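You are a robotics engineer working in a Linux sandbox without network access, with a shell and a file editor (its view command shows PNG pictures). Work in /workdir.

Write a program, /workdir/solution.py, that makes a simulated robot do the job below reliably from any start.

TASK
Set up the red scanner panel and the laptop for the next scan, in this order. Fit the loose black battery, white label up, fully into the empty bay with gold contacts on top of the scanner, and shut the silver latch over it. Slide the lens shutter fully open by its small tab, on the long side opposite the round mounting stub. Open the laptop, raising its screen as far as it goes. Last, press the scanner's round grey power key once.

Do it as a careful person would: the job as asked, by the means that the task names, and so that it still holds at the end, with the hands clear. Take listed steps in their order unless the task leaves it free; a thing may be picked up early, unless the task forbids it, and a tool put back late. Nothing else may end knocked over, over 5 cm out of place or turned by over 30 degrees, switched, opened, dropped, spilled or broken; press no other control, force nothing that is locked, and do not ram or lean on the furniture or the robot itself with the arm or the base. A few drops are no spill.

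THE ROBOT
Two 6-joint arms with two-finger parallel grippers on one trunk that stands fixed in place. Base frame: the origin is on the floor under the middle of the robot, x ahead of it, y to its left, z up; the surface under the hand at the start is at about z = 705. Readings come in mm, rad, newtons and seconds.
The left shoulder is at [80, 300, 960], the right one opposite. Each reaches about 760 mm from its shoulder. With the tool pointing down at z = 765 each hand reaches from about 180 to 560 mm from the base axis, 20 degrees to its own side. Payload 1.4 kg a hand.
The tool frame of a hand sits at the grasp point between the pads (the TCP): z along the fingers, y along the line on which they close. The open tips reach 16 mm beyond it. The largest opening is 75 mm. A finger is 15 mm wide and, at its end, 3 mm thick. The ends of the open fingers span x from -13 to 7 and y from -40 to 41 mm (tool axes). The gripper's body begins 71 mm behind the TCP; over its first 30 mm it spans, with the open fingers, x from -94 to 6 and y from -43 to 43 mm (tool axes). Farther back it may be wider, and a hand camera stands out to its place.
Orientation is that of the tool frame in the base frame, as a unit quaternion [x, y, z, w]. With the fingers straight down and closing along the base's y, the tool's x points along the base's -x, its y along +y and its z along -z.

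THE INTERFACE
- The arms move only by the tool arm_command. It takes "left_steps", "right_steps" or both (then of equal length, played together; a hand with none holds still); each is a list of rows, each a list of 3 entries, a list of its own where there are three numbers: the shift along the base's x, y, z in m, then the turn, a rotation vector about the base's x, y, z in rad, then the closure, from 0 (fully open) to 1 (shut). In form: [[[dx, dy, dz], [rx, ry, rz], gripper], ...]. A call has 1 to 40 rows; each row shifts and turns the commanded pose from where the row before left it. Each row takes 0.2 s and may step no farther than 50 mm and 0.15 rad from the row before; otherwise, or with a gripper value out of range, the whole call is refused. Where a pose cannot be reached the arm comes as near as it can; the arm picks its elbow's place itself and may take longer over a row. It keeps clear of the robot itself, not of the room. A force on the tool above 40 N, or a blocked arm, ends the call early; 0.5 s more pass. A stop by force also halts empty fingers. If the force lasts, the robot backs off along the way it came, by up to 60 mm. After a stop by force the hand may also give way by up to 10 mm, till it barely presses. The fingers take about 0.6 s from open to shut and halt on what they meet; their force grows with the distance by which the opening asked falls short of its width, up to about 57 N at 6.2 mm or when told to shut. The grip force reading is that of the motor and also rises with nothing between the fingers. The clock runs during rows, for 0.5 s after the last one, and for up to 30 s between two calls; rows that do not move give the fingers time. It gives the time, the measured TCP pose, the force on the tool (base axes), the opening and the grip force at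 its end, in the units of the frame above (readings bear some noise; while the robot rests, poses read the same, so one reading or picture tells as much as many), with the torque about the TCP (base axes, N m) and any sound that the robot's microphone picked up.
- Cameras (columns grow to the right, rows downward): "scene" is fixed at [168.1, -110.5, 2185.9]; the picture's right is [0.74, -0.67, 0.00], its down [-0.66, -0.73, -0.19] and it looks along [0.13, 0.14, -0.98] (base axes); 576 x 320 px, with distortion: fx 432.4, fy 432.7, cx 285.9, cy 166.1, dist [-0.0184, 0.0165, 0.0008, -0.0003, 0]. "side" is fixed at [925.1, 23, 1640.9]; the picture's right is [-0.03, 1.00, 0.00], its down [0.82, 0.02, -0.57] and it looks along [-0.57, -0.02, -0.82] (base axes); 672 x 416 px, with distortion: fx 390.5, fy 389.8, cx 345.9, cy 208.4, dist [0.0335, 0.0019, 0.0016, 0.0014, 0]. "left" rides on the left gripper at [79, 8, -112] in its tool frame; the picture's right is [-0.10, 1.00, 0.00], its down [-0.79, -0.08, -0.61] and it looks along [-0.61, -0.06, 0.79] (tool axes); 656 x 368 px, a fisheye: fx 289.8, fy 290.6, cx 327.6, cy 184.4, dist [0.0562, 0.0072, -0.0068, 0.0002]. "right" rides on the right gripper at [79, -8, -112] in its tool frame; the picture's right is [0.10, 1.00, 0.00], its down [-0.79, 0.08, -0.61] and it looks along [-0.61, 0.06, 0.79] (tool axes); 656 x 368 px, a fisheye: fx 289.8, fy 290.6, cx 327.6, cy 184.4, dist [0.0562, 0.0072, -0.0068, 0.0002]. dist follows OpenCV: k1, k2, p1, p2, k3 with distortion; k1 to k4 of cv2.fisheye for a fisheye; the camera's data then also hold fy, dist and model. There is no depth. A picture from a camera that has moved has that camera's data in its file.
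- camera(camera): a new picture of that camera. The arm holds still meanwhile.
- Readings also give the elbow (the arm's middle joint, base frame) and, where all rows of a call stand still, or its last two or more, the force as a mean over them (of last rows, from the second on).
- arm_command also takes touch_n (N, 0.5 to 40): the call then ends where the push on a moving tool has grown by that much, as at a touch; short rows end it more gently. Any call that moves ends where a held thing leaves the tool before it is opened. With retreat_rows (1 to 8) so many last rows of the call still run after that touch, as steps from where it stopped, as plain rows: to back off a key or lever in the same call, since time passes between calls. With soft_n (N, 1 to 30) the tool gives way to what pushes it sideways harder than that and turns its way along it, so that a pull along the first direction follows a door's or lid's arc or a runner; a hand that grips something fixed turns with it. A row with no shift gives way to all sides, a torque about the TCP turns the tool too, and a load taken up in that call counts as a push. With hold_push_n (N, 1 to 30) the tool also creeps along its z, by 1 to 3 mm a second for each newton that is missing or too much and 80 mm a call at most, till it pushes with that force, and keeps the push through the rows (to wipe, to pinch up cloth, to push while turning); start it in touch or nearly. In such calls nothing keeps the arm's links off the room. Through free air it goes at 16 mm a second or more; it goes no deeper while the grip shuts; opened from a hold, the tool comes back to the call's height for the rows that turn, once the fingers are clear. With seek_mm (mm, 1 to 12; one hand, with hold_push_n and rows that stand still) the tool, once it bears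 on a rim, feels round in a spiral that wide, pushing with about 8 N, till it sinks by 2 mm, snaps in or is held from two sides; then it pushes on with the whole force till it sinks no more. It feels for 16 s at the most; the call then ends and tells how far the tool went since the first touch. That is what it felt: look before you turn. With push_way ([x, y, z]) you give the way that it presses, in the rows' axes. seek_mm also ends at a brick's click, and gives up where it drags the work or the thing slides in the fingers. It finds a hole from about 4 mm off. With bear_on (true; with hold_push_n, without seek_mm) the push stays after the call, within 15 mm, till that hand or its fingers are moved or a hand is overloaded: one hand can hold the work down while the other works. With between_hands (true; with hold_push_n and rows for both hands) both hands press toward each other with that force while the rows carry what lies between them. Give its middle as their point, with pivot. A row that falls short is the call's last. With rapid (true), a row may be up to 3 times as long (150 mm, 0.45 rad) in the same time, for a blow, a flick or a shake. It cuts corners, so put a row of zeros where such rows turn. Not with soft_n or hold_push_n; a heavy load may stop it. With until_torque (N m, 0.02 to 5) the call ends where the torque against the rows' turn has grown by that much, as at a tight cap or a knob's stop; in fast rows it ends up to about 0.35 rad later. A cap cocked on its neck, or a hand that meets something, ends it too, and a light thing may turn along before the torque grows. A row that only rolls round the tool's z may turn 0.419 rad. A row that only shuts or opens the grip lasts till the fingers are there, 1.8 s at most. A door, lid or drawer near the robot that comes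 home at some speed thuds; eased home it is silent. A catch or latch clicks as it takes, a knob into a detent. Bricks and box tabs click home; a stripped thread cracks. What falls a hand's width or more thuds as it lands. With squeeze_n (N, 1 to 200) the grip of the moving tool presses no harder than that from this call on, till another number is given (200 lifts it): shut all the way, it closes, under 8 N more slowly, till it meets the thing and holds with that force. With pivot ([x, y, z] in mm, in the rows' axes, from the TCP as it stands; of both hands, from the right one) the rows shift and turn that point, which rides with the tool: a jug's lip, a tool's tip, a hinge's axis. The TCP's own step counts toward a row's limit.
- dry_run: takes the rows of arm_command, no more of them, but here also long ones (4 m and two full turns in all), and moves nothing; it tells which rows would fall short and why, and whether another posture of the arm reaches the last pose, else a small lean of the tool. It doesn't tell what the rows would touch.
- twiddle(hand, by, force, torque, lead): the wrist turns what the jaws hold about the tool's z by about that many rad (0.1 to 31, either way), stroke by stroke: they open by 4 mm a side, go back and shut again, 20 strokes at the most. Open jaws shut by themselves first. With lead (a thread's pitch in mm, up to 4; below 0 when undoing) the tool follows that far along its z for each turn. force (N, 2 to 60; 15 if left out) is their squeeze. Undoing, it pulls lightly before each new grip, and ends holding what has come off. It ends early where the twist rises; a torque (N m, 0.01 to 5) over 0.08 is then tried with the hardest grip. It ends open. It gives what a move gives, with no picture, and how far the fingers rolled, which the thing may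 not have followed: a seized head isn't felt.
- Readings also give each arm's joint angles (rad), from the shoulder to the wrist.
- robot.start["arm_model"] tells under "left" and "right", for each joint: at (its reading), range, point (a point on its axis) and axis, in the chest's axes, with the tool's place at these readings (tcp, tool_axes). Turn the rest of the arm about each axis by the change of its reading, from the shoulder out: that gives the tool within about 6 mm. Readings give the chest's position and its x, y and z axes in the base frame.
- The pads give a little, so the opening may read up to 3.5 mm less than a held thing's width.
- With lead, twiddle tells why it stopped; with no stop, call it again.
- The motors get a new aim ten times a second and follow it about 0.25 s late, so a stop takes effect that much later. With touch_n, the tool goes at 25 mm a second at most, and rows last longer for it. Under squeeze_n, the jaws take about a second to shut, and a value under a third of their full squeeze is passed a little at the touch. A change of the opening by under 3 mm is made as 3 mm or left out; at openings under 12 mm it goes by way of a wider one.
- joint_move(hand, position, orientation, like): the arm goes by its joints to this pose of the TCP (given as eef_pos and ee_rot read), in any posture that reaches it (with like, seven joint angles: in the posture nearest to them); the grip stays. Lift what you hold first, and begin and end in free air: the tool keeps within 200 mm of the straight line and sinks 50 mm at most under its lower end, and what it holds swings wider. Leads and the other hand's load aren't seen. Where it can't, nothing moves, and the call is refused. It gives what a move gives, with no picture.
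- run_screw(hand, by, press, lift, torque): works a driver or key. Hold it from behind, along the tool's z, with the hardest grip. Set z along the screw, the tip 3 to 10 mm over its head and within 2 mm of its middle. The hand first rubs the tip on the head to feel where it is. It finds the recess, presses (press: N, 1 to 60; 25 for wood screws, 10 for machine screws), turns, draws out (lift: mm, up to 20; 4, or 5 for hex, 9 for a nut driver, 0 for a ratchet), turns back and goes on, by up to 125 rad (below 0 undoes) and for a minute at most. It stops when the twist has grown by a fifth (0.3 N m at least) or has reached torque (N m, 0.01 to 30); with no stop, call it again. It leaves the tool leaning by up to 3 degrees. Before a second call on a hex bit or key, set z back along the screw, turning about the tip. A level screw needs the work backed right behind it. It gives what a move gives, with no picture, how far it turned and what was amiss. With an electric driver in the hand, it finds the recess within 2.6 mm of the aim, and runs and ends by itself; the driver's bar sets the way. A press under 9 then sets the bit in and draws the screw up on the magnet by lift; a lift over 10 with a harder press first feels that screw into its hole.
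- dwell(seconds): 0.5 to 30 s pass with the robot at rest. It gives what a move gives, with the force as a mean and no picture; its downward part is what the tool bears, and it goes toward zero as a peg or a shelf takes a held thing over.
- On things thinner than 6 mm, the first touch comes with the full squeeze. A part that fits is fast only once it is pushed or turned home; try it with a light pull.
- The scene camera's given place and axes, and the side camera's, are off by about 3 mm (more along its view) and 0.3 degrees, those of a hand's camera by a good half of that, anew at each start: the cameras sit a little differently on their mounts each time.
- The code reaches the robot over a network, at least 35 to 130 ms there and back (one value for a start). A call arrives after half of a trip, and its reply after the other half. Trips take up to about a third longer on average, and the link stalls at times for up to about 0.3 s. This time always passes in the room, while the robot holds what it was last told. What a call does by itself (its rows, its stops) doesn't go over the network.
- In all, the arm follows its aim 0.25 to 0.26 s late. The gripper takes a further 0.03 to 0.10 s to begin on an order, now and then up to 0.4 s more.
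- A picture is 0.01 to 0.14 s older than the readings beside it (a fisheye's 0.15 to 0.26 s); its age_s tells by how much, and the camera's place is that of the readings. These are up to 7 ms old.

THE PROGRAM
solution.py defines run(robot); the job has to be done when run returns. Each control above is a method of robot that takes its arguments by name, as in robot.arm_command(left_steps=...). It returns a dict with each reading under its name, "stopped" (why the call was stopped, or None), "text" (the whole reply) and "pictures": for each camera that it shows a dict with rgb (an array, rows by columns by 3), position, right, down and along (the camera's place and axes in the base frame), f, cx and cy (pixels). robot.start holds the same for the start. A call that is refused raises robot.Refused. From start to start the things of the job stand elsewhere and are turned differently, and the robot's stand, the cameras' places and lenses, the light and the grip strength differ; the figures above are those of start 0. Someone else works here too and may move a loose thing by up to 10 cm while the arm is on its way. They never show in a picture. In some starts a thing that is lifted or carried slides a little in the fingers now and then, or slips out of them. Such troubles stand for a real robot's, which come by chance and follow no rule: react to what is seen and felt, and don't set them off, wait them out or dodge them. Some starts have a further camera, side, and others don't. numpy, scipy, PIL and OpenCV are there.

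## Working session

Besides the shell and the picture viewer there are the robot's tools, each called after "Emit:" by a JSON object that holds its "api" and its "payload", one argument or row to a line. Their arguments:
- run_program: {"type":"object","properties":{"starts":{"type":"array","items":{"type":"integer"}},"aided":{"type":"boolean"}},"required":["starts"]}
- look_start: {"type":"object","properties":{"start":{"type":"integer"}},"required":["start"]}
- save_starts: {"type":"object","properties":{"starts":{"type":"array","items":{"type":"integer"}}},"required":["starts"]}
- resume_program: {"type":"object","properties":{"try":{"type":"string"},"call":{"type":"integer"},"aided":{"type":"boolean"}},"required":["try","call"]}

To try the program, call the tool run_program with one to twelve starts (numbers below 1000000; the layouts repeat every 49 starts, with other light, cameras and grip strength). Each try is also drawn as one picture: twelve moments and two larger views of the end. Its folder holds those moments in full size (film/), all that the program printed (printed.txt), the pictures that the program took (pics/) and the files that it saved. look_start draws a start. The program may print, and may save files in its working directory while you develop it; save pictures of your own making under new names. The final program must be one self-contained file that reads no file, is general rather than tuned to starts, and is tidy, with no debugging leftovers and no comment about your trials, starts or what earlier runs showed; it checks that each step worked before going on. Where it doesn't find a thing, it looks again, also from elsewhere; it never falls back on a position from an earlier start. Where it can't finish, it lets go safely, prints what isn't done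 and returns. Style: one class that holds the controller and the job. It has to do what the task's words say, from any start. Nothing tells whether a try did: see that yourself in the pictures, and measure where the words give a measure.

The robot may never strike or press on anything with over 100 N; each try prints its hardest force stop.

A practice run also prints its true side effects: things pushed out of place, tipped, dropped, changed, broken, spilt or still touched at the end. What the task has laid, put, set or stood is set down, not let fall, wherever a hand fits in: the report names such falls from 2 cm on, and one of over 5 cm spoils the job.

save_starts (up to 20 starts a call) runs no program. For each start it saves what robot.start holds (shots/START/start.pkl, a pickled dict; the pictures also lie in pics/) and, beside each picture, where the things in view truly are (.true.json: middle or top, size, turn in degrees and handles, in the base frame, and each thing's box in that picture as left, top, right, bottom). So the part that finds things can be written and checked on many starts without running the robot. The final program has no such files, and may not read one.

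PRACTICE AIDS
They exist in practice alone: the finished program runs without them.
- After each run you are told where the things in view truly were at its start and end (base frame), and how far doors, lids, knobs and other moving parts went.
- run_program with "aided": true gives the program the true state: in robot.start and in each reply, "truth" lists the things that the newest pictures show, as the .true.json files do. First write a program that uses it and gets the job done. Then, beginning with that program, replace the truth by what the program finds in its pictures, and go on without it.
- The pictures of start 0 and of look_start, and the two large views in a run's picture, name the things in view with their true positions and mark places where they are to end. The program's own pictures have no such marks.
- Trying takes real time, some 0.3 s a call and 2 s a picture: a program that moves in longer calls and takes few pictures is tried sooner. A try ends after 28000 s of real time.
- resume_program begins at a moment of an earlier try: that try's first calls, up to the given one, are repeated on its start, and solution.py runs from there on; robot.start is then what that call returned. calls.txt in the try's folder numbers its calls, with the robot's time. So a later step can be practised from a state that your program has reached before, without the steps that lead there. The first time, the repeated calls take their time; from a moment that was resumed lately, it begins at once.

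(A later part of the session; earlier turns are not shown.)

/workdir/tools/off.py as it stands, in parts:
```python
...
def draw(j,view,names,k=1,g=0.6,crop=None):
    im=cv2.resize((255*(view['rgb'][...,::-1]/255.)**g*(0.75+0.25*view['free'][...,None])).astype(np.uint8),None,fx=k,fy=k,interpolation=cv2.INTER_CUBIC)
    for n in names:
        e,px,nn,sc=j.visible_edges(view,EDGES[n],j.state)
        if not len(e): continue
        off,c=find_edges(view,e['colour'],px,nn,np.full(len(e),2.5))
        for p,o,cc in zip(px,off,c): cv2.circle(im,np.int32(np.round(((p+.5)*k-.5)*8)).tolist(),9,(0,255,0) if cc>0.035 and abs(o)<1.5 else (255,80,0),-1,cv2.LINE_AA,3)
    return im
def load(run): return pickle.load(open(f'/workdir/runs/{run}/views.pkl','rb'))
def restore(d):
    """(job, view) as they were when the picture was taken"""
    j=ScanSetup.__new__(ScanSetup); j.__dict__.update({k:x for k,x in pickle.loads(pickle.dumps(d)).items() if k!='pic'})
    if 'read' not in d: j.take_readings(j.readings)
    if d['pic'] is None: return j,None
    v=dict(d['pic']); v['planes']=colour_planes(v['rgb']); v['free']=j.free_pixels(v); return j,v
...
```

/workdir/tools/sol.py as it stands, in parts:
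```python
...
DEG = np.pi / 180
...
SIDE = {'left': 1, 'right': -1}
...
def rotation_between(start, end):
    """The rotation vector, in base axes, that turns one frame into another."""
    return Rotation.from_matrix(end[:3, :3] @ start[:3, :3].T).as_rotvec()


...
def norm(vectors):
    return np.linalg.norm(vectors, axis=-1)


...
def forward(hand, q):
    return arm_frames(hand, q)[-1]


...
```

```bash
cd /workdir; tools/lg 027_start67 027_start96 027_start108 | cut -c1-520
```

```text
/workdir/runs/027_start67; pick right pitch 30 [ 0 -10 29] ; 
drag scanner right [142.4 11] load [ 9.8 -8.3 5.1] to [ 69 -118.1 0 0 0 -39.4] t41;  see 12 right ('scanner',) 0.00 0 False; 
dragged [ 7.200e+01 -1.084e+02 6.000e-01 1.000e-01 -5.000e-01 -4.220e+01]; from home [ 7.200e+01 -1.084e+02 6.000e-01 1.000e-01 -5; pick right pitch 30 [ 0 -10 29] ; pick right pitch 30 [ 0 0 29] ; DONE fit the battery t187; latch 90 t217; DONE shut the latch t217; shutter 35.0 t247; DONE open the shutter t247;  see 35 scene ('laptop',) 0.56 25 False; 
lid 30.2 laptop [465 272.7 705 0 -0 2.4] t251; 
stroke right [30 99] [-186 -242 -6.3 -69.7 -7.3 3.4] t251;  !! right 265.4 the arm was blocked (hand on something outside);  !! right 271.4 the arm was blocked (hand on something outside);  !! right 274.8 the arm was blocked (hand on something outside);  !! right 280.4 the arm was blocked (hand on something outside); 
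lid 31.2 laptop [472 272.5 705.8 -0 -0 2.6] t286; 
stroke right [31 94] [-186 -242 -6.5 17.5 98.2 143.6] t286; 
lid 94.2 laptop [471.8 272.1 705.9 -0 -0 2.6] t333; 
stroke left [ 94 133] [-186 -242 -5.3 -18.8 -31.8 -172.9] t333; 
lid 128.4 laptop [472.5 274.3 705.9 0 -0 2.5] t380; DONE open the laptop t380; display [0.17 0.2 0.43] t396; DONE press the power key t396; 
drag scanner right [ 139.2 85] load [-11 2.7 0 ] to [-99.4 -12.1 0 0 0 41.9] t396; 
dragged [-1.107e+02 -1.210e+01 -9.000e-01 2.000e-01 -1.000e-01 3.340e+01]; from home [-19.3 -41.5 0.5 0.2 0.2 -8.7] t446; 
drag scanner left [ 81.1 -174.5] load [ 3 11.8 0 ] to [ 5.1 39.3 0 0 0 13.3] t446;  see 62 left ('scanner',) 0.79 27 False;  detect left scanner True; 
dragged [ 4.5 38.2 0.9 0.1 -0.2 11.6]; from home [-9.2 -4 1.3 0 0 3 ] t483; 
All is done.; 

/workdir/runs/027_start96; pick right pitch 30 [ 0 -10 29] ;  see 10 right ('battery',) 0.78 25 False;  see 10 right ('battery',) 0.58 18 False; 
drag scanner right [142.4 11] load [11.7 -6.7 5.4] to [ 90.3 -89.9 0 0 0 -29.8] t44;  see 12 right ('scanner',) 0.00 0 False; 
dragged [ 86.5 -76.2 0.6 0.4 0 -31.7]; from home [ 86.5 -76.2 0.6 0.4 0 -31.7] t100; pick right pitch 10 [ 0 0 29] ;  see 16 right ('battery',) 0.64 23 False; pick right pitch 10 [ 0 0 29] ;  see 20 right ('battery',) 0.56 18 False; pick right pitch 40 [ 0 0 28] ; DONE fit the battery t187; latch 92 t220; DONE shut the latch t220; shutter 34.5 t263; DONE open the shutter t263;  see 39 side ('laptop',) 0.00 0 False; 
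lid 30.1 laptop [477.8 268.6 705.2 0 0 2.4] t273; 
stroke right [30 94] [-186 -242 -6.5 17.1 99.6 142.6] t273;  see 41 side ('laptop',) 0.00 0 False; 
lid 94.5 laptop [477.1 268.6 704.4 -0 -0 2.5] t320; 
stroke left [ 94 133] [-186 -242 -5.3 -18.7 -31.3 -173 ] t320; 
lid 128.5 laptop [477 268.8 704.5 -0 -0 2.3] t362; DONE open the laptop t362;  see 51 left ('scanner',) 0.57 13 False; display [0.01 0.02 0.05] t382; display [-0.01 -0 -0 ] t390;  see 55 left ('scanner',) 0.55 12 False; display [0.02 0.02 0.05] t410; display [-0 -0 0] t417;  see 59 left ('scanner',) 0.50 11 False;  see 60 left ('scanner',) 0.00 0 False;  detect left scanner True; display [-0 0.07 0.13] t436;  see 61 left ('scanner',) 1.00 21 False;  detect left scanner True; display [0 0.09 0.11] t438; 
drag scanner left [ 138.2 -20] load [-14.6 3.6 0 ] to [-164.8 41.6 0 0 0 -0.4] t438;  see 62 left ('scanner',) 0.31 15 False; 
Mishap: the scanner is not where it was seen;  see 64 scene ('scanner',) 0.29 41 False;  see 64 side ('scanner',) 0.33 42 False; 
drag scanner left [ 139.2 -30] load [-14.6 3.6 0 ] to [-97 24.4 0 0 0 -0.2] t450;  see 67 left ('scanner',) 1.00 25 False;  detect left scanner True;  !! left 473.1 F 40 N;  !! left 479.4 F 40 N;  !! left 487.7 F 40 N;  !! left 490.3 F 40 N;  see 71 left ('scanner',) 1.00 32 False;  detect left scanner True; 
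dragged [-60.6 30.7 -0.2 0 0 -6.2]; from home [ 55 -46 0.9 -0 -0 -29.9] t495; 
drag scanner right [ 139.2 90] load [-11 2.7 0 ] to [-67.6 0.1 0 0 0 27.9] t495; 
dragged [-72.3 -2 -0 0.2 0 23.3]; from home [ -7.3 -15.3 0.6 0.2 -0 -7.3] t537; 
Not done: press the power key; 

/workdir/runs/027_start108;  see 6 left ('scanner',) 0.53 9 False; pick right pitch -10 [ 0 -10 29] ;  see 8 right ('battery',) 0.83 30 False; pick right pitch -20 [ 0 10 29] ;  see 9 right ('battery',) 0.83 30 False;  see 10 right ('battery',) 0.83 30 False;  see 11 right ('battery',) 0.70 23 False;  see 11 right ('battery',) 0.67 24 False; pick right pitch 10 [ 0 0 29] ; DONE fit the battery t101; latch 90 t133; DONE shut the latch t133; shutter 34.5 t157; DONE open the shutter t157;  see 28 side ('laptop',) 0.00
lid 30.4 laptop [711.4 171.4 705.3 0 0 -87.3] t162; 
drag laptop left [-180 -217.7] load [ 0 -14.8 5.9] to [ 4.4 -39.7 0 0 0 12.7] t162;  see 30 left ('screen',) 0.00 0 False;  see 33 side ('laptop',) 0.00 0 False; 
dragged [ 3.1 -37.7 -0.5 -0 -0 11.4]; from home [ 3.1 -37.7 -0.5 -0 -0 11.4] t213; 
stroke left [29 93] [-124 -242 -6.2 8.2 -103.1 -144.2] t213;  see 35 side ('laptop',) 0.00 0 False; 
lid 90.4 laptop [668.8 164 704.6 0 0 -76 ] t264; 
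stroke left [ 90 119] [-186 -135 -4.3 -9.6 -6 -0.5] t264; 
lid 115.0 laptop [668.9 164.3 704.5 0 0 -76 ] t292; 
stroke left [115 133] [-186 -88 -4 0 -5.4 -2.5] t292; 
lid 128.4 laptop [669.2 164.3 704.6 0 0 -76 ] t310; 
drag laptop left [-183.1 -297.6] load [ 4.1 16.5 0 ] to [12.5 37.4 0 0 0 -9.1] t310; 
dragged [-1.4 2.8 0 0 0 -0.9]; from home [ 1 -34.2 -0.7 0 0 10.3] t344; 
drag laptop left [-183.1 -297.6] load [ 4.1 16.5 0 ] to [10 31.3 0 0 0 -7.5] t344; 
dragged [-0.9 2.4 -0 0 0 -0.7]; from home [ -0.4 -32 -0.8 0 0 9.6] t377; DONE open the laptop t377; display [0.12 0.13 0.32] t398; DONE press the power key t398; 
All is done.; 
```

```bash
cd /workdir; tools/lg 027_start76 027_start66 027_start78 | cut -c1-520
```

```text
/workdir/runs/027_start76; pick right pitch 40 [ 0 -20 28] ;  see 10 right ('scanner',) 0.47 20 False; 
drag scanner right [-105 0] load [-14.3 3 5.9] to [-199.9 86.5 0 0 0 -22.8] t47;  !! right 114.4 None ; 
dragged [-192.2 80.6 0.5 0.6 -0.5 -23.8]; from home [-192.2 80.6 0.5 0.6 -0.5 -23.8] t120; pick right pitch 20 [ 0 0 29] ; DONE fit the battery t156; latch 92 t188; DONE shut the latch t188; shutter 35.0 t217; DONE open the shutter t217; 
lid 30.1 laptop [474.7 268.3 705.1 0 0 2.7] t220; 
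stroke right [30 99] [-186 -242 -6.3 -69.8 -7 3.3] t220;  !! right 233.8 the arm was blocked (hand on something outside);  !! right 237.3 the arm was blocked (hand on something outside);  !! right 243.2 the arm was blocked (hand on something outside);  !! right 246.4 the arm was blocked (hand on something outside); 
lid 30.4 laptop [474.7 268.2 705.3 0 0 2.7] t252; 
stroke right [30 99] [-186 -242 -6.3 -69.5 -7 3.3] t252;  !! right 265.9 the arm was blocked (hand on something outside);  !! right 272.0 the arm was blocked (hand on something outside);  !! right 275.3 the arm was blocked (hand on something outside);  !! right 280.9 the arm was blocked (hand on something outside); 
lid 31.2 laptop [474.7 268.2 705.4 0 0 2.7] t286; 
stroke right [31 99] [-186 -242 -6.3 -68.7 -7 3.2] t286;  !! right 300.1 the arm was blocked (hand on something outside);  !! right 303.6 the arm was blocked (hand on something outside);  !! right 306.6 the arm was blocked (hand on something outside);  !! right 314.1 the arm was blocked (hand on something outside); 
lid 31.6 laptop [474.8 268.1 705.5 0 0 2.7] t319; 
stroke right [32 94] [-186 -242 -6.5 17.7 97.7 143.8] t319;  !! right 333.2 the arm was blocked (hand on something outside);  !! right 338.7 the arm was blocked (hand on something outside);  !! right 341.8 the arm was blocked (hand on something outside);  !! right 347.2 the arm was blocked (hand on something outside); 
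lid 32.8 laptop [474.7 268.2 705.5 0 0 2.7] t354; 
stroke right [33 95] [-186 -242 -6.5 17.8 96.3 144.9] t354;  !! right 368.4 the arm was blocked (hand on something outside);  !! right 371.7 the arm was blocked (hand on something outside);  !! right 374.6 the arm was blocked (hand on something outside);  !! right 379.9 the arm was blocked (hand on something outside); 
lid 33.3 laptop [474.6 268.3 705.5 0 0 2.8] t387; 
stroke right [33 98] [-186 -242 -6.2 -66.6 -7 3 ] t387;  !! right 400.7 the arm was blocked (hand on something outside);  !! right 404.0 the arm was blocked (hand on something outside);  !! right 409.4 the arm was blocked (hand on something outside);  !! right 412.5 the arm was blocked (hand on something outside); 
lid 33.8 laptop [474.4 268.3 705.5 0 0 2.7] t418; 
stroke right [34 98] [-186 -242 -6.2 -66.1 -7.1 3 ] t418;  !! right 430.4 the arm was blocked (hand on something outside);  !! right 437.2 the arm was blocked (hand on something outside);  !! right 440.7 the arm was blocked (hand on something outside);  !! right 446.3 the arm was blocked (hand on something outside); 
lid 34.8 laptop [474.4 268.3 705.5 0 -0 2.8] t452; 
stroke right [35 99] [-186 -242 -6.2 -65.1 -7.1 2.9] t452;  !! right 463.6 the arm was blocked (hand on something outside);  !! right 466.7 the arm was blocked (hand on something outside);  !! right 473.9 the arm was blocked (hand on something outside);  !! right 477.2 the arm was blocked (hand on something outside); 
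lid 35.2 laptop [474.3 268.3 705.5 0 -0 2.8] t482; 
stroke right [35 99] [-186 -242 -6.2 -64.7 -7.1 2.9] t482;  !! right 497.0 the arm was blocked (hand on something outside);  !! right 500.6 the arm was blocked (hand on something outside);  !! right 503.7 the arm was blocked (hand on something outside);  !! right 509.4 the arm was blocked (hand on something outside); 
drag scanner right [-83 -65] load [11.9 -3 0 ] to [156.7 37.9 0 0 0 55.2] t512;  !! right 530.1 F 40 N;  !! right 533.1 F 40 N;  !! right 540.8 F 40 N;  !! right 557.0 F 40 N; 
dragged [112.5 29 0.8 -0.3 -0.5 35.1]; from home [-81.2 62.1 -1.4 0.2 -0.1 11 ] t563; 
drag scanner left [-84.2 125] load [11.5 -2.9 0 ] to [ 75.2 -43.2 0 0 0 -31.8] t563; 
dragged [ 84.5 -39.7 0.1 0.1 -0.2 -29.1]; from home [ 9.8 37.8 -2.1 0.6 0.3 -18.3] t622; 
Not done: open the laptop, press the power key; 

/workdir/runs/027_start66; pick right pitch -10 [ 0 0 29] ; 
drag scanner left [141.6 11] load [ 6 -10.3 4.8] to [ 18 -47.1 0 0 0 -18.1] t47;  see 16 left ('scanner',) 1.00 37 False;  detect left scanner True; 
dragged [ 24.4 -43.1 0.7 0 0 -16.5]; from home [ 24.4 -43.1 0.7 0 0 -16.5] t100; pick right pitch -30 [ 0 0 28] ; 
Mishap: the battery slipped out of the fingers; pick right pitch -10 [ 0 0 29] ; DONE fit the battery t161; latch 92 t195; DONE shut the latch t195; shutter 34.5 t222; DONE open the shutter t222; 
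lid 29.9 laptop [374.5 270.7 705.9 -0 -0 2.5] t227; 
stroke right [30 89] [ -62 -242 -6.5 17.2 99.9 142.3] t227;  !! right 241.4 the arm was blocked (hand on something outside);  !! right 244.9 the arm was blocked (hand on something outside);  !! right 250.6 the arm was blocked (hand on something outside);  !! right 253.9 the arm was blocked (hand on something outside); 
lid 30.8 laptop [374.6 271 706.2 -0 -0 2.5] t261; 
stroke right [31 94] [ -62 -242 -6.3 -69.1 -7.3 3.3] t261;  !! right 272.1 the arm was blocked (hand on something outside);  !! right 277.8 the arm was blocked (hand on something outside);  !! right 281.0 the arm was blocked (hand on something outside);  !! right 284.1 the arm was blocked (hand on something outside); 
lid 31.1 laptop [374.7 271 706.4 -0 -0 2.5] t289; 
stroke right [31 94] [-124 -242 -6.3 -68.8 -7.3 3.3] t289;  !! right 302.0 the arm was blocked (hand on something outside);  !! right 305.3 the arm was blocked (hand on something outside);  !! right 308.1 the arm was blocked (hand on something outside);  !! right 313.4 the arm was blocked (hand on something outside); 
lid 31.3 laptop [374.8 271.1 706.5 -0 -0 2.4] t319; 
stroke right [31 94] [-124 -242 -6.3 -68.6 -7.3 3.3] t319;  !! right 331.3 the arm was blocked (hand on something outside);  !! right 334.6 the arm was blocked (hand on something outside);  !! right 337.5 the arm was blocked (hand on something outside);  !! right 342.7 the arm was blocked (hand on something outside); 
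lid 31.4 laptop [374.8 271.1 706.6 -0 0 2.4] t348; 
stroke right [31 94] [-124 -242 -6.3 -68.5 -7.3 3.3] t348;  !! right 360.6 the arm was blocked (hand on something outside);  !! right 363.7 the arm was blocked (hand on something outside);  !! right 366.6 the arm was blocked (hand on something outside);  !! right 371.8 the arm was blocked (hand on something outside); 
lid 31.5 laptop [374.9 271.1 706.7 -0 0 2.4] t377; 
stroke right [31 94] [-124 -242 -6.3 -68.4 -7.3 3.3] t377;  !! right 389.8 the arm was blocked (hand on something outside);  !! right 392.9 the arm was blocked (hand on something outside);  !! right 395.7 the arm was blocked (hand on something outside);  !! right 401.0 the arm was blocked (hand on something outside); 
lid 31.7 laptop [374.9 271 706.8 -0 0 2.4] t406; 
stroke right [32 94] [-124 -242 -6.3 -68.2 -7.4 3.3] t406;  !! right 418.6 the arm was blocked (hand on something outside);  !! right 421.6 the arm was blocked (hand on something outside);  !! right 424.5 the arm was blocked (hand on something outside);  !! right 429.8 the arm was blocked (hand on something outside); 
lid 31.8 laptop [375 271 706.8 -0 0 2.4] t435; 
stroke right [32 94] [-124 -242 -6.3 -68.1 -7.4 3.3] t435;  !! right 447.5 the arm was blocked (hand on something outside);  !! right 450.9 the arm was blocked (hand on something outside);  !! right 454.0 the arm was blocked (hand on something outside);  !! right 456.9 the arm was blocked (hand on something outside); 
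lid 31.9 laptop [375 271 706.9 -0 0 2.4] t462; 
stroke right [32 94] [-124 -242 -6.3 -68 -7.4 3.3] t462;  !! right 474.7 the arm was blocked (hand on something outside);  !! right 477.8 the arm was blocked (hand on something outside);  !! right 480.7 the arm was blocked (hand on something outside);  !! right 485.9 the arm was blocked (hand on something outside); 
drag scanner right [ 139.2 85] load [-11 2.7 0 ] to [-39.5 4.1 0 0 0 16.3] t488; 
dragged [-44.7 2.5 0.7 0.5 -0.2 12.3]; from home [-16.2 -29.5 -0.7 0.1 -0 -5.1] t517; 
Not done: open the laptop, press the power key; 

/workdir/runs/027_start78; pick right pitch -30 [ 0 0 28] ;  see 9 right ('scanner',) 0.00 0 False;  see 10 right ('scanner',) 0.00 0 False; 
drag scanner left [142.4 11] load [13.2 -4.8 5.6] to [ 70.6 -35.7 0 0 0 -13.7] t42;  see 13 left ('scanner',) 0.00 0 False;  see 16 left ('scanner',) 1.00 37 False;  detect left scanner True; 
dragged [ 67.6 -28.3 -0 0 -0 -14.5]; from home [ 67.6 -28.3 -0 0 -0 -14.5] t93; pick right pitch 10 [ 0 0 29] ; pick right pitch 40 [ 0 0 28] ; DONE fit the battery t203; latch 88 t238; DONE shut the latch t238; shutter 34.5 t269; DONE open the shutter t269;  see 40 scene ('laptop',) 0.65 34 False;  see 40 side ('laptop',) 0.00 0 False; 
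lid 29.9 laptop [469.6 270.9 705.2 -0 -0 2 ] t274; 
stroke right [30 99] [-186 -242 -6.3 -70 -7.7 3.6] t274;  !! right 289.4 the arm was blocked (hand on something outside);  !! right 293.0 the arm was blocked (hand on something outside);  !! right 298.7 the arm was blocked (hand on something outside);  !! right 302.0 the arm was blocked (hand on something outside);  see 42 scene ('laptop',) 0.59 20 False;  see 42 side ('laptop',) 1.00 17 False;  detect scene laptop False;  detect side laptop True; 
lid 30.4 laptop [485.6 271.3 705.3 0 0 2.3] t308; 
stroke right [30 94] [-186 -242 -6.5 17 99.4 142.9] t308; 
lid 93.7 laptop [484.9 271.1 705.1 -0 0 2.3] t354; 
stroke left [ 94 133] [-186 -242 -5.3 -18.4 -32.5 -173 ] t354;  see 52 side ('laptop',) 0.41 24 False; 
lid 127.6 laptop [484.4 271.8 705.3 -0 0 2.3] t396; DONE open the laptop t396;  see 58 right ('scanner',) 0.02 2 False;  detect right scanner True; display [0.01 0.07 0.25] t418; display [-0 0 0.01] t420; display [-0 0 0.01] t442; display [-0 0 0.01] t443; display [-0.01 0 0.01] t468; display [-0 0 0.01] t470; 
drag scanner right [ 139.2 90] load [-13.1 -3.3 0 ] to [-87.7 -40.9 0 0 0 22 ] t470; 
dragged [-1.009e+02 -1.530e+01 1.300e+00 -1.000e-01 -1.000e-01 1.720e+01]; from home [10.7 4.6 -0 -0.1 -0.1 5.2] t517; 
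Not done: press the power key; 
```

```bash
cd /workdir; tools/pr 027_start66 170 | grep -A12 "^stroke" | head -30;  tools/pr 027_start78 170 | grep -A12 "^stroke right \[30. 94" | head -14; tools/py <<'E'
import os
np.set_printoptions(suppress=True,linewidth=170)
C=pickle.load(open('/workdir/runs/027_start66/calls.pkl','rb'))
for c in C:
    if 232<c[1]<255: print(c[0],c[1],'lag',np.round((c[2]-c[3])/DEG,1),np.round(c[3]/DEG),np.round(norm((forward(c[0],c[2])-forward(c[0],c[3]))[:3,3])),c[4])
E
```

```text
stroke right [30. 89.] [ -62.  -242.    -6.5   17.2   99.9  142.3] t227
push 2/3 of 250 5.1 N soft 6.9 w 0.0 r t236 err [-0.1  1.  -0.3] [ 0.1 -0.4  0. ] F [1.2, -2.8, -7.2] w 0.0 30.4
push 2/6 of 250 5.3 N soft 6.9 w 0.0 r t237 err [ 0.   1.1 -0.1] [-0.4 -0.  -0.1] F [0.8, -4.1, -7.6] w 0.0 30.0
push 3/5 of 250 7.4 N soft 6.9 w 0.0 r t239 err [ 0.1  0.8 -0.2] [-0.3 -0.1 -0.1] F [-0.5, -5.3, -7.9] w 0.0 30.3
push 4/6 of 250 9.1 N soft 6.9 w 0.0 r t240 err [ 0.2  0.6 -0.3] [-0.4 -0.1 -0.1] F [-0.1, -7.0, -9.0] w 0.0 30.2
  !! right 241.4 stopped in row 3 (right hand): the arm was blocked (hand on something outside); the commanded pose is now the measured one 
push 0/7 of 250 10.9 N soft 7.2 w 0.0 r t241 err [-0.6  0.9 -7. ] [-2.3  0.9 -0.4] F [-0.9, -1.1, 0.3] w 0.0 30.5
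  !! right 244.9 stopped in row 12 (right hand): the arm was blocked (hand on something outside); the commanded pose is now the measured one 
push 0/3 of 250 8.7 N soft 7.2 w 0.0 r t245 err [ 0.2  1.7 -5.1] [-1.9  0.6 -0.5] F [0.0, -0.4, -1.2] w 0.0 31.3
push 5/3 of 250 7.0 N soft 6.9 w 0.0 r t248 err [-0.1  2.  -0.6] [-0.4  0.1 -0.1] F [-1.2, -5.1, -4.6] w 0.0 30.3
push 6/15 of 250 6.7 N soft 6.9 w 0.0 r t249 err [-0.2  2.9 -1. ] [-0.6  0.4 -0. ] F [-0.6, -7.5, -7.6] w 0.0 30.1
  !! right 250.6 stopped in row 4 (right hand): the arm was blocked (hand on something outside); the commanded pose is now the measured one 
push 0/9 of 250 9.5 N soft 7.2 w 0.0 r t251 err [-1.   4.5 -4.4] [-2.1  1.  -0.3] F [0.0, -0.4, -1.1] w 0.0 30.0
--
stroke right [31. 94.] [ -62.  -242.    -6.3  -69.1   -7.3    3.3] t261
push 3/3 of 269 5.1 N soft 7.7 w 0.0 r t269 err [ 1.3 -0.1  0.4] [ 0.4 -0.6 -0.2] F [-0.3, -3.8, -6.1] w 0.0 30.1
push 4/9 of 269 5.1 N soft 7.7 w 0.0 r t270 err [ 1.2  0.8 -0.6] [-0.2  0.2 -0.2] F [0.6, -5.3, -6.2] w 0.0 30.1
  !! right 272.1 stopped in row 4 (right hand): the arm was blocked (hand on something outside); the commanded pose is now the measured one 
push 0/7 of 269 7.3 N soft 8.0 w 0.0 r t272 err [ 2.1  0.4 -5.3] [-1.7  1.6 -0.9] F [-0.8, -1.5, -0.8] w 0.0 30.3
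push 5/3 of 269 5.8 N soft 7.7 w 0.0 r t275 err [ 2.4  0.5 -0.6] [-0.2 -0.3 -0.3] F [0.1, -3.7, -7.1] w 0.0 30.5
push 5/15 of 269 5.5 N soft 7.8 w 0.0 r t276 err [ 2.3  2.7 -0.9] [-1.   0.7 -0.3] F [0.0, -4.9, -8.0] w 0.0 30.5
  !! right 277.8 stopped in row 4 (right hand): the arm was blocked (hand on something outside); the commanded pose is now the measured one 
push 0/8 of 269 8.3 N soft 8.2 w 0.0 r t278 err [ 3.2  2.6 -6.9] [-2.8  2.6 -1.3] F [-0.1, -0.4, 0.3] w 0.0 30.2
  !! right 281.0 stopped in row 11 (right hand): the arm was blocked (hand on something outside); the commanded pose is now the measured one 
push 0/3 of 269 6.7 N soft 8.3 w 0.0 r t281 err [ 4.6  2.4 -7.6] [-2.7  2.4 -1.5] F [0.6, -1.1, 0.1] w 0.0 30.1
  !! right 284.1 stopped in row 10 (right hand): the arm was blocked (hand on something outside); the commanded pose is now the measured one 
push 0/3 of 269 5.3 N soft 8.2 w 0.0 r t284 err [ 5.   1.9 -7. ] [-2.4  2.  -1.6] F [-0.3, -0.2, -0.5] w 0.0 30.8
--
stroke right [31. 94.] [-124.  -242.    -6.3  -68.8   -7.3    3.3] t289
push 5/3 of 268 5.1 N soft 7.6 w 0.0 r t299 err [-1.1 -1.1  0.1] [ 0.2 -0.1  0.3] F [-0.2, -3.1, -6.1] w 0.0 29.8
stroke right [30. 94.] [-186.  -242.    -6.5   17.    99.4  142.9] t308
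push 4/3 of 270 5.1 N soft 6.7 w 0.0 r t318 err [ 0.9 -1.7  0.5] [ 0.1 -0.1  0. ] F [1.1, -4.1, -5.9] w 0.0 36.0
push 4/12 of 270 5.0 N soft 6.8 w 0.0 r t320 err [ 0.5 -0.2  0.7] [-0.9  0.6 -0.3] F [0.0, -6.1, -6.4] w 0.0 35.9
push 5/7 of 270 7.6 N soft 6.8 w 0.0 r t321 err [ 0.6 -0.3  0.8] [-1.   0.5 -0.4] F [1.1, -7.8, -5.6] w 0.0 36.5
push 6/8 of 270 9.4 N soft 6.8 w 0.0 r t322 err [ 0.7 -0.5  1. ] [-0.8  0.3 -0.4] F [0.2, -7.2, -8.5] w 0.0 35.7
push 13/9 of 270 11.2 N soft 6.6 w 0.0 r t324 err [ 0.5 -0.8  0.8] [ 0.2 -0.4 -0.3] F [0.6, -7.7, -9.0] w 0.0 36.1
push 31/27 of 270 10.6 N soft 6.2 w 0.0 r t325 err [ 0.3 -1.7  0.4] [ 0.7 -1.1 -0.6] F [0.5, -7.5, -9.6] w 0.0 36.5
push 48/45 of 270 10.0 N soft 5.8 w 0.0 r t326 err [ 0.3 -1.7  0.7] [ 0.5 -1.  -0.3] F [-0.4, -8.7, -7.1] w 0.0 36.7
push 63/62 of 270 9.5 N soft 5.5 w 0.0 r t328 err [ 0.2 -1.4  1.1] [ 0.4 -0.7 -0.3] F [0.1, -8.2, -7.5] w 0.0 36.2
push 75/77 of 270 9.3 N soft 5.2 w 0.0 r t329 err [-0.5 -0.6  0.5] [ 0.1 -0.4 -0.2] F [1.6, -8.3, -7.3] w 0.0 36.7
push 88/89 of 270 9.7 N soft 4.9 w 0.0 r t330 err [-0.9  0.2  0.4] [-0.  -0.4 -0.1] F [-1.3, -9.5, -7.6] w 0.0 36.7
push 101/102 of 270 9.9 N soft 4.6 w 0.0 r t332 err [-4.7  1.1 -1.8] [-0.5  0.1  0.3] F [0.8, -9.9, -6.6] w 0.0 36.4
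push 117/115 of 270 10.1 N soft 4.1 w 0.0 r t333 err [-5.8 -0.5  0.3] [-0.1 -0.4  0.4] F [-1.9, -10.9, -3.7] w 0.0 36.6
right 232.2 lag [-0.   0.5  0.3  0.1  0.2  0.2] [ 45.  55. 112. -68.  55.  83.] 6.0 [-1.2, 0.2, 2.7]
right 234.2 lag [ 0.2 -1.2 -0.   0.9  0.4  0.2] [ 46.  51. 111. -63.  57.  83.] 8.0 [0.4, 0.1, -3.1]
right 236.2 lag [ 1.  -2.9 -1.2 -4.  -0.9  1.5] [ 46.  51. 111. -63.  57.  83.] 50.0 [1.2, -2.8, -7.2]
right 237.2 lag [ 1.2 -3.  -1.5 -3.8 -0.4  1.5] [ 47.  51. 111. -62.  57.  83.] 52.0 [0.8, -4.1, -7.6]
right 238.6 lag [ 1.5 -3.4 -1.9 -6.6 -1.3  1.9] [ 47.  51. 111. -62.  57.  83.] 68.0 [-0.5, -5.3, -7.9]
right 239.7 lag [ 1.8 -3.8 -2.4 -8.3 -1.6  2.4] [ 47.  51. 110. -61.  58.  83.] 82.0 [-0.1, -7.0, -9.0]
right 241.4 lag [0. 0. 0. 0. 0. 0.] [ 47.  51. 111. -59.  58.  82.] 0.0 [-0.9, -1.1, 0.3]
right 244.9 lag [0. 0. 0. 0. 0. 0.] [ 47.  51. 110. -60.  58.  83.] 0.0 [0.0, -0.4, -1.2]
right 247.5 lag [ 1.  -2.5 -1.6 -7.8 -1.8  1.8] [ 47.  51. 110. -61.  58.  83.] 62.0 [-1.2, -5.1, -4.6]
right 248.7 lag [ 1.4 -3.6 -2.  -5.5 -0.4  1.7] [ 47.  51. 110. -60.  58.  83.] 68.0 [-0.6, -7.5, -7.6]
right 250.6 lag [0. 0. 0. 0. 0. 0.] [ 47.  51. 110. -59.  58.  83.] 0.0 [0.0, -0.4, -1.1]
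right 253.9 lag [0. 0. 0. 0. 0. 0.] [ 47.  51. 110. -59.  59.  83.] 0.0 [0.3, 0.0, -0.1]
right 254.6 lag [ 0.   0.   0.   0.7 -0.  -0.1] [ 47.  51. 110. -60.  59.  83.] 3.0 [0.7, 0.1, -1.0]
```

```bash
cd /workdir; tools/py <<'E'
import os,re,subprocess
np.set_printoptions(suppress=True,linewidth=170)
ok=[];bl=[]
for run in sorted(os.listdir('/workdir/runs')):
    if run[:3] not in ('022','026','027') or not os.path.exists(f'/workdir/runs/{run}/calls.pkl'): continue
    C=pickle.load(open(f'/workdir/runs/{run}/calls.pkl','rb'))
    txt=subprocess.run(['/workdir/tools/pr',run,'200'],capture_output=True,text=True).stdout
    stops={float(t):(int(r),'blocked' in w) for t,r,w in re.findall(r'!! \w+ ([\d.]+) stopped in row (\d+) (.*)',txt)}
    lag=lambda c:(norm((forward(c[0],c[2])-forward(c[0],c[3]))[:3,3]),norm(rotation_between(forward(c[0],c[2]),forward(c[0],c[3])))/DEG)
    for a,b in zip(C,C[1:]):
        if a[0]!=b[0]: continue
        prog=norm((forward(a[0],a[3])-forward(b[0],b[3]))[:3,3])
        if b[1] in stops:
            if stops[b[1]][1] and lag(a)[0]>5: bl.append([*lag(a),stops[b[1]][0],b[1]-a[1]])
        elif lag(a)[0]>40 and prog<3: ok.append([*lag(a),*lag(b),prog,b[1]-a[1]])
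ok=np.array(ok); bl=np.array(bl)
print('not blocked, stuck: lag before (mm,deg), after, progress, duration'); o=ok[np.argsort(-ok[:,5])]; print(np.round(o[:22],1)); o=ok[np.argsort(-ok[:,2])]; print(np.round(o[:8],1))
print('blocked: lag before, row, duration'); print(np.round(bl[np.argsort(bl[:,0])][::2],1))
E
```

```text
not blocked, stuck: lag before (mm,deg), after, progress, duration
[[ 62.5  12.1  76.   15.9   2.7   2.2]
 [ 84.5  17.3  98.8  21.1   2.2   2.2]
 [ 48.9   8.   72.5  12.5   1.7   2.1]
 [ 76.   15.9  92.4  19.1   0.8   2. ]
 [ 91.4  19.3 104.1  21.8   2.6   1.9]
 [ 85.8  14.9   2.6   0.4   2.6   1.9]
 [ 68.5  12.1  90.9  15.9   0.8   1.8]
 [ 63.3   8.7  76.8  10.8   2.1   1.8]
 [ 50.8  11.3  63.3  13.7   0.5   1.8]
 [ 92.4  19.1 103.8  21.4   0.7   1.8]
 [ 75.1  16.   88.   18.5   1.    1.8]
 [ 61.1   9.5  69.9  11.7   2.4   1.7]
 [ 97.8  20.3 112.1  23.4   0.6   1.7]
 [ 97.9  20.2 107.7  22.2   0.8   1.6]
 [115.1  23.7 108.5  22.4   1.9   1.6]
 [ 90.9  15.9 101.2  17.6   2.8   1.6]
 [ 83.   17.7  93.1  20.    1.2   1.6]
 [ 56.1   9.7  67.6  14.6   0.4   1.6]
 [ 48.6   3.6  86.9   7.8   2.8   1.6]
 [ 48.9   8.5  63.2  12.3   1.1   1.6]
 [ 63.3  13.7  73.6  15.9   0.7   1.6]
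 [ 47.7   7.6  62.1  11.2   0.6   1.6]]
[[107.7  22.2 115.1  23.7   2.6   1.5]
 [ 97.6  14.3 114.6  17.    1.4   1.4]
 [ 97.8  20.3 112.1  23.4   0.6   1.7]
 [115.1  23.7 108.5  22.4   1.9   1.6]
 [ 97.9  20.2 107.7  22.2   0.8   1.6]
 [ 91.4  19.3 104.1  21.8   2.6   1.9]
 [ 92.4  19.1 103.8  21.4   0.7   1.8]
 [ 90.9  15.9 101.2  17.6   2.8   1.6]]
blocked: lag before, row, duration
[[  7.6   0.8   9.    2.3]
 [ 47.3   8.    4.    1.9]
 [ 47.7   7.9   4.    1.9]
 [ 48.6   7.9   4.    1.9]
 [ 52.2   7.8   4.    1.9]
 [ 54.1   8.8   4.    1.8]
 [ 55.6   9.4   4.    1.9]
 [ 56.1  10.1   4.    1.9]
 [ 56.4  10.6   4.    1.9]
 [ 57.4  10.1   4.    1.9]
 [ 58.3  10.5   4.    1.9]
 [ 59.4  10.8   4.    1.9]
 [ 61.7   9.3   4.    1.9]
 [ 63.6  11.4   4.    1.9]
 [ 65.5  11.4   4.    1.9]
 [ 67.5  15.    5.    2. ]
 [ 67.6  14.6   5.    2.1]
 [ 69.4  14.3   4.    1.9]
 [ 73.6  14.5   3.    1.7]
 [ 76.5  15.9   4.    1.8]
 [ 77.3  15.3  19.    4.9]
 [ 81.1  11.9   4.    1.9]
 [ 82.   11.7   4.    1.9]
 [ 83.5  16.3  17.    4.5]
 [ 86.5  17.3   3.    1.7]
 [ 95.   18.2  13.    3.7]
 [114.6  17.    6.    2.3]]
```

```bash
cd /workdir; tools/pr 027_start96 170 | sed -n '/DONE open the laptop/,/^drag/p' | head -50; tools/pr 027_start78 170 | sed -n '/DONE open the laptop/,/^drag/p' | head -50
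```

```text
DONE open the laptop t362
  see 50 left ('scanner',) 0.64 25 True
  see 51 left ('scanner',) 0.57 13 False
key l t377 err [0.5 1.7 6. ] [0.2 0.2 0. ] F [-3.8, 1.1, 0.8] w 0.0 38.3
  HEARD 379.2 click, click
key l t379 err [-1.5 -0.7  4.2] [ 0.2 -0.   0.2] F [6.9, -3.1, -3.6] w 0.0 38.6
  see 52 left ('scanner',) 0.97 31 True
display [0.01 0.02 0.05] t382
  see 53 left ('scanner',) 1.00 28 True
display [-0.01 -0.   -0.  ] t390
  see 54 left ('scanner',) 0.68 30 True
  see 55 left ('scanner',) 0.55 12 False
key l t404 err [0.3 0.1 7.7] [ 0.  -0.1 -0. ] F [1.4, -0.9, -0.6] w 0.0 38.8
  HEARD 406.5 click, click
key l t406 err [-0.2  0.3  2.5] [ 0.   0.3 -0.1] F [7.0, -3.8, -4.0] w 0.0 38.4
  see 56 left ('scanner',) 0.97 33 True
display [0.02 0.02 0.05] t410
  see 57 left ('scanner',) 1.00 28 True
display [-0. -0.  0.] t417
  see 58 left ('scanner',) 0.67 28 True
  see 59 left ('scanner',) 0.50 11 False
key l t430 err [ 0.4 -1.   8.3] [ 0.1 -0.2 -0. ] F [-2.9, 1.7, 1.7] w 0.0 38.2
  HEARD 432.6 click
key l t433 err [-0.   1.9  0.5] [ 0.4 -0.3  0.1] F [12.8, -5.5, -0.9] w 0.0 38.9
  see 60 left ('scanner',) 0.00 0 False
  detect left scanner True
display [-0.    0.07  0.13] t436
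  see 61 left ('scanner',) 1.00 21 False
  detect left scanner True
display [0.   0.09 0.11] t438
drag scanner left hold [ 138.2  -20.    51.8 -104.4  -87.6   81.6] load [-14.6   3.6   0. ] to [-164.8   41.6    0.     0.     0.    -0.4] t438
DONE open the laptop t396
  see 56 right ('scanner',) 1.00 53 True
  see 57 right ('scanner',) 1.00 36 True
key r t412 err [-2.6  2.5  4. ] [-0.2  0.6  0.4] F [-14.3, -6.0, 4.6] w 0.0 36.6
  HEARD 414.3 click
key r t414 err [ 0.6 -0.9  1.1] [-0.  -0.1 -0. ] F [13.8, 6.3, -6.1] w 0.0 37.1
  see 58 right ('scanner',) 0.02 2 False
  detect right scanner True
display [0.01 0.07 0.25] t418
  see 59 right ('scanner',) 1.00 107 True
display [-0.    0.    0.01] t420
  see 60 right ('scanner',) 0.74 46 True
  see 61 right ('scanner',) 0.64 30 True
key r t431 err [-0.4 -0.1  6.7] [ 0.  -0.1  0.3] F [-2.8, -1.7, 2.1] w 0.0 36.5
  HEARD 433.0 click
key r t433 err [0.1 0.5 3.3] [-0.   0.6 -0.3] F [2.2, 0.5, -2.4] w 0.0 36.4
  see 62 right ('scanner',) 1.00 106 True
display [-0.    0.    0.01] t442
  see 63 right ('scanner',) 1.00 113 True
display [-0.    0.    0.01] t443
  see 64 right ('scanner',) 0.74 45 True
  see 65 right ('scanner',) 0.62 25 True
key r t457 err [-0.4 -0.9  6.7] [-0.2  0.2  0.1] F [-6.8, -2.6, 1.1] w 0.0 36.7
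  HEARD 459.7 click
key r t460 err [1.9 1.7 0.8] [ 0.5 -0.4 -0.2] F [7.3, 2.2, -5.3] w 0.0 36.7
  HEARD 461.1 click
  see 66 right ('scanner',) 0.97 103 True
display [-0.01  0.    0.01] t468
  see 67 right ('scanner',) 1.00 113 True
display [-0.    0.    0.01] t470
drag scanner right hold [ 139.2   90.    51.8  -73.3 -104.6   66.7] load [-13.1  -3.3   0. ] to [-87.7 -40.9   0.    0.    0.   22. ] t470
```

```bash
cd /workdir; tools/py <<'E'
ims=[]
for run,ks in (('027_start96',(51,52,53,59,60,62)),('027_start78',(57,58,59,61,62,66))):
    V=load(run)
    for k in ks:
        j,v=restore(V[k]); im=draw(j,v,['scanner'],1,0.7); cv2.putText(im,'%s %d'%(run[-2:],k),(10,30),0,1,(0,255,255),2); ims.append(im)
cv2.imwrite('/workdir/v/a.png',np.vstack([np.hstack(ims[i:i+3]) for i in range(0,12,3)]))
E
```

```text
(no output)
```

View /workdir/v/a.png

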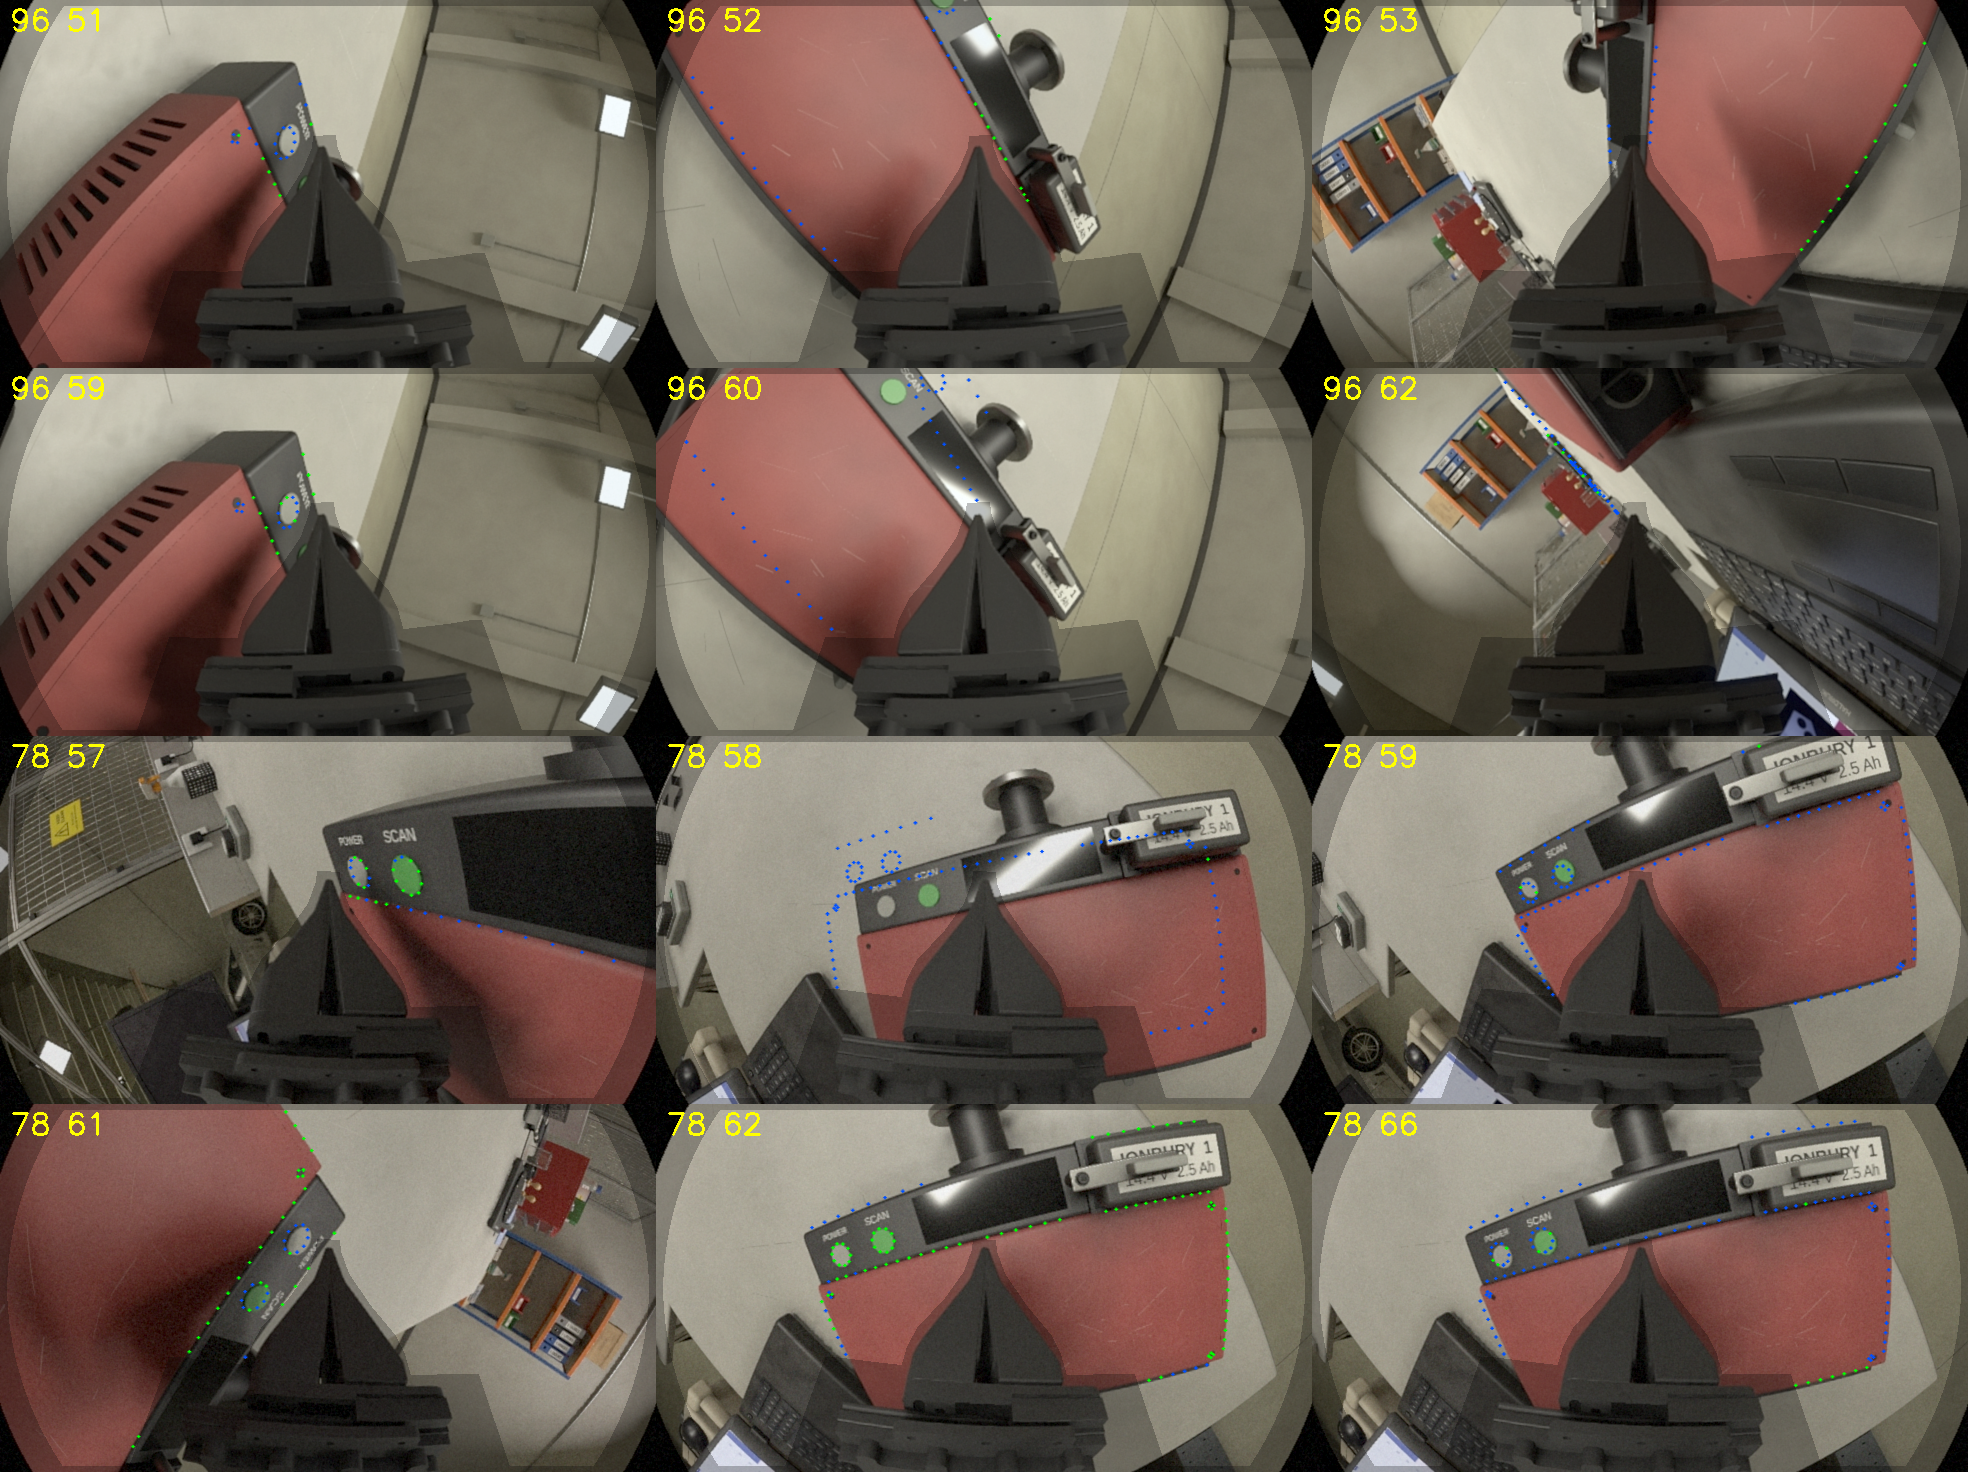

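```bash
cd /workdir; tools/pr 027_start78 150 | sed -n '/^drag scanner right hold \[ 139/,$p' | head -30; tools/pr 027_start108 150 | grep "^key\|HEARD" | tail -4;  tools/pr 027_start67 150 | grep "^key\|HEARD" | tail -4; tools/py <<'E'
ims=[]
V=load('027_start78')
for k,d in enumerate(V):
    if d['pic'] is not None and d['readings']['t']>472 and d['pic']['name'] in SIDE:
        j,v=restore(d); im=draw(j,v,['scanner','shutter'],1,0.7); cv2.putText(im,'%d t%d'%(k,d['readings']['t']),(10,30),0,1,(0,255,255),2); ims.append(im)
cv2.imwrite('/workdir/v/a.png',np.hstack(ims[:2]))
E
```

```text
drag scanner right hold [ 139.2   90.    51.8  -73.3 -104.6   66.7] load [-13.1  -3.3   0. ] to [-87.7 -40.9   0.    0.    0.   22. ] t470
  see 68 right ('scanner',) 0.79 53 True
push 0/3 of 128 6.8 N soft 1.8 w 0.0 r t480 err [1.7 2.9 1.8] [ 0.  -0.1  1.2] F [-11.2, 2.9, 2.2] w 0.0 36.1
push 1/3 of 128 9.9 N soft 1.9 w 0.2 r t481 err [4.1 5.2 2.5] [ 0.7 -0.3  1.1] F [-11.0, 4.0, 0.9] w 0.0 35.7
push 4/4 of 128 12.4 N soft 1.9 w 0.6 r t483 err [6.4 9.8 3.6] [ 1.7 -0.5  1.2] F [-10.5, 4.1, -0.9] w 0.0 36.2
push 9/10 of 128 12.4 N soft 2.0 w 1.0 r t485 err [ 6.8 10.5  3.3] [ 1.8 -0.7  1.7] F [-9.1, 4.3, 3.4] w 0.0 36.0
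push 17/19 of 128 13.0 N soft 2.1 w 1.4 r t486 err [ 7.7 10.8  4.1] [ 1.7 -0.9  2.2] F [-11.1, 6.8, 3.3] w 0.0 36.6
push 30/31 of 128 13.9 N soft 2.2 w 1.9 r t488 err [ 7.2 11.6  5.1] [ 2.1 -1.   1.9] F [-12.1, 6.3, 4.0] w 0.0 36.7
push 44/44 of 128 14.4 N soft 2.3 w 2.5 r t490 err [ 7.  14.2  5.6] [ 1.9 -1.1  2.4] F [-15.8, 4.3, 5.1] w 0.0 35.9
push 57/58 of 128 14.4 N soft 2.5 w 3.0 r t492 err [ 7.7 15.7  6.2] [ 2.  -1.2  3.4] F [-12.4, 5.6, 2.4] w 0.0 36.2
push 70/71 of 128 14.8 N soft 2.7 w 3.6 r t494 err [ 6.3 14.3  6.3] [ 2.1 -1.1  3.2] F [-15.5, 4.5, 5.4] w 0.0 35.9
push 81/84 of 128 15.2 N soft 2.8 w 4.1 r t496 err [ 5.9 13.1  6.3] [ 1.5 -1.2  3.4] F [-19.3, 2.3, 7.3] w 0.0 36.3
push 94/95 of 128 16.2 N soft 2.9 w 4.6 r t498 err [ 5.4 12.9  6.3] [ 1.6 -1.3  3. ] F [-17.8, 2.5, 7.4] w 0.0 36.3
push 109/108 of 128 16.6 N soft 3.0 w 5.0 r t499 err [ 3.8 13.3  6.5] [ 1.7 -1.3  2.5] F [-18.0, 1.9, 5.9] w 0.0 36.2
push 116/118 of 128 16.3 N soft 3.0 w 5.0 r t501 err [ 3.7 13.4  5.9] [ 1.4 -1.4  3.1] F [-20.6, 0.7, 9.7] w 0.0 36.4
push 123/119 of 128 16.9 N soft 3.0 w 5.0 r t502 err [ 3.4 13.4  6.9] [ 1.6 -1.4  1.9] F [-16.0, 1.9, 5.9] w 0.0 36.1
push 124/126 of 128 15.6 N soft 3.0 w 5.0 r t504 err [ 3.9 13.   6.1] [ 1.4 -1.3  2.8] F [-20.6, 0.1, 10.1] w 0.0 36.6
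push 128/127 of 128 17.8 N soft 3.1 w 5.0 r t506 err [ 3.7 13.1  7.1] [ 1.5 -1.3  2.4] F [-18.4, -0.2, 4.5] w 0.0 36.4
  see 70 scene ('scanner',) 0.84 87 True
  see 70 side ('scanner',) 0.89 112 True
  see 71 right ('scanner',) 0.95 58 True
dragged [-1.009e+02 -1.530e+01  1.300e+00 -1.000e-01 -1.000e-01  1.720e+01]; from home [10.7  4.6 -0.  -0.1 -0.1  5.2] t517
Not done: press the power key
  HEARD 123.3 click
key l t391 err [ 0.2 -0.8  7.2] [-0.1  0.  -0.2] F [-0.8, 0.7, 0.1] w 0.0 44.8
  HEARD 393.7 click
key l t394 err [0.4 2.6 7.1] [0.4 0.2 0.3] F [-0.5, -1.7, -2.3] w 0.0 44.1
  HEARD 208.1 click
key l t391 err [-0.4 -0.1  6.9] [ 0.1  0.2 -0.1] F [-4.3, 1.7, 2.0] w 0.0 40.3
  HEARD 393.3 click
key l t393 err [ 0.5 -0.   5.6] [ 0.  -0.1 -0. ] F [1.7, -0.7, -2.6] w 0.0 40.4
```

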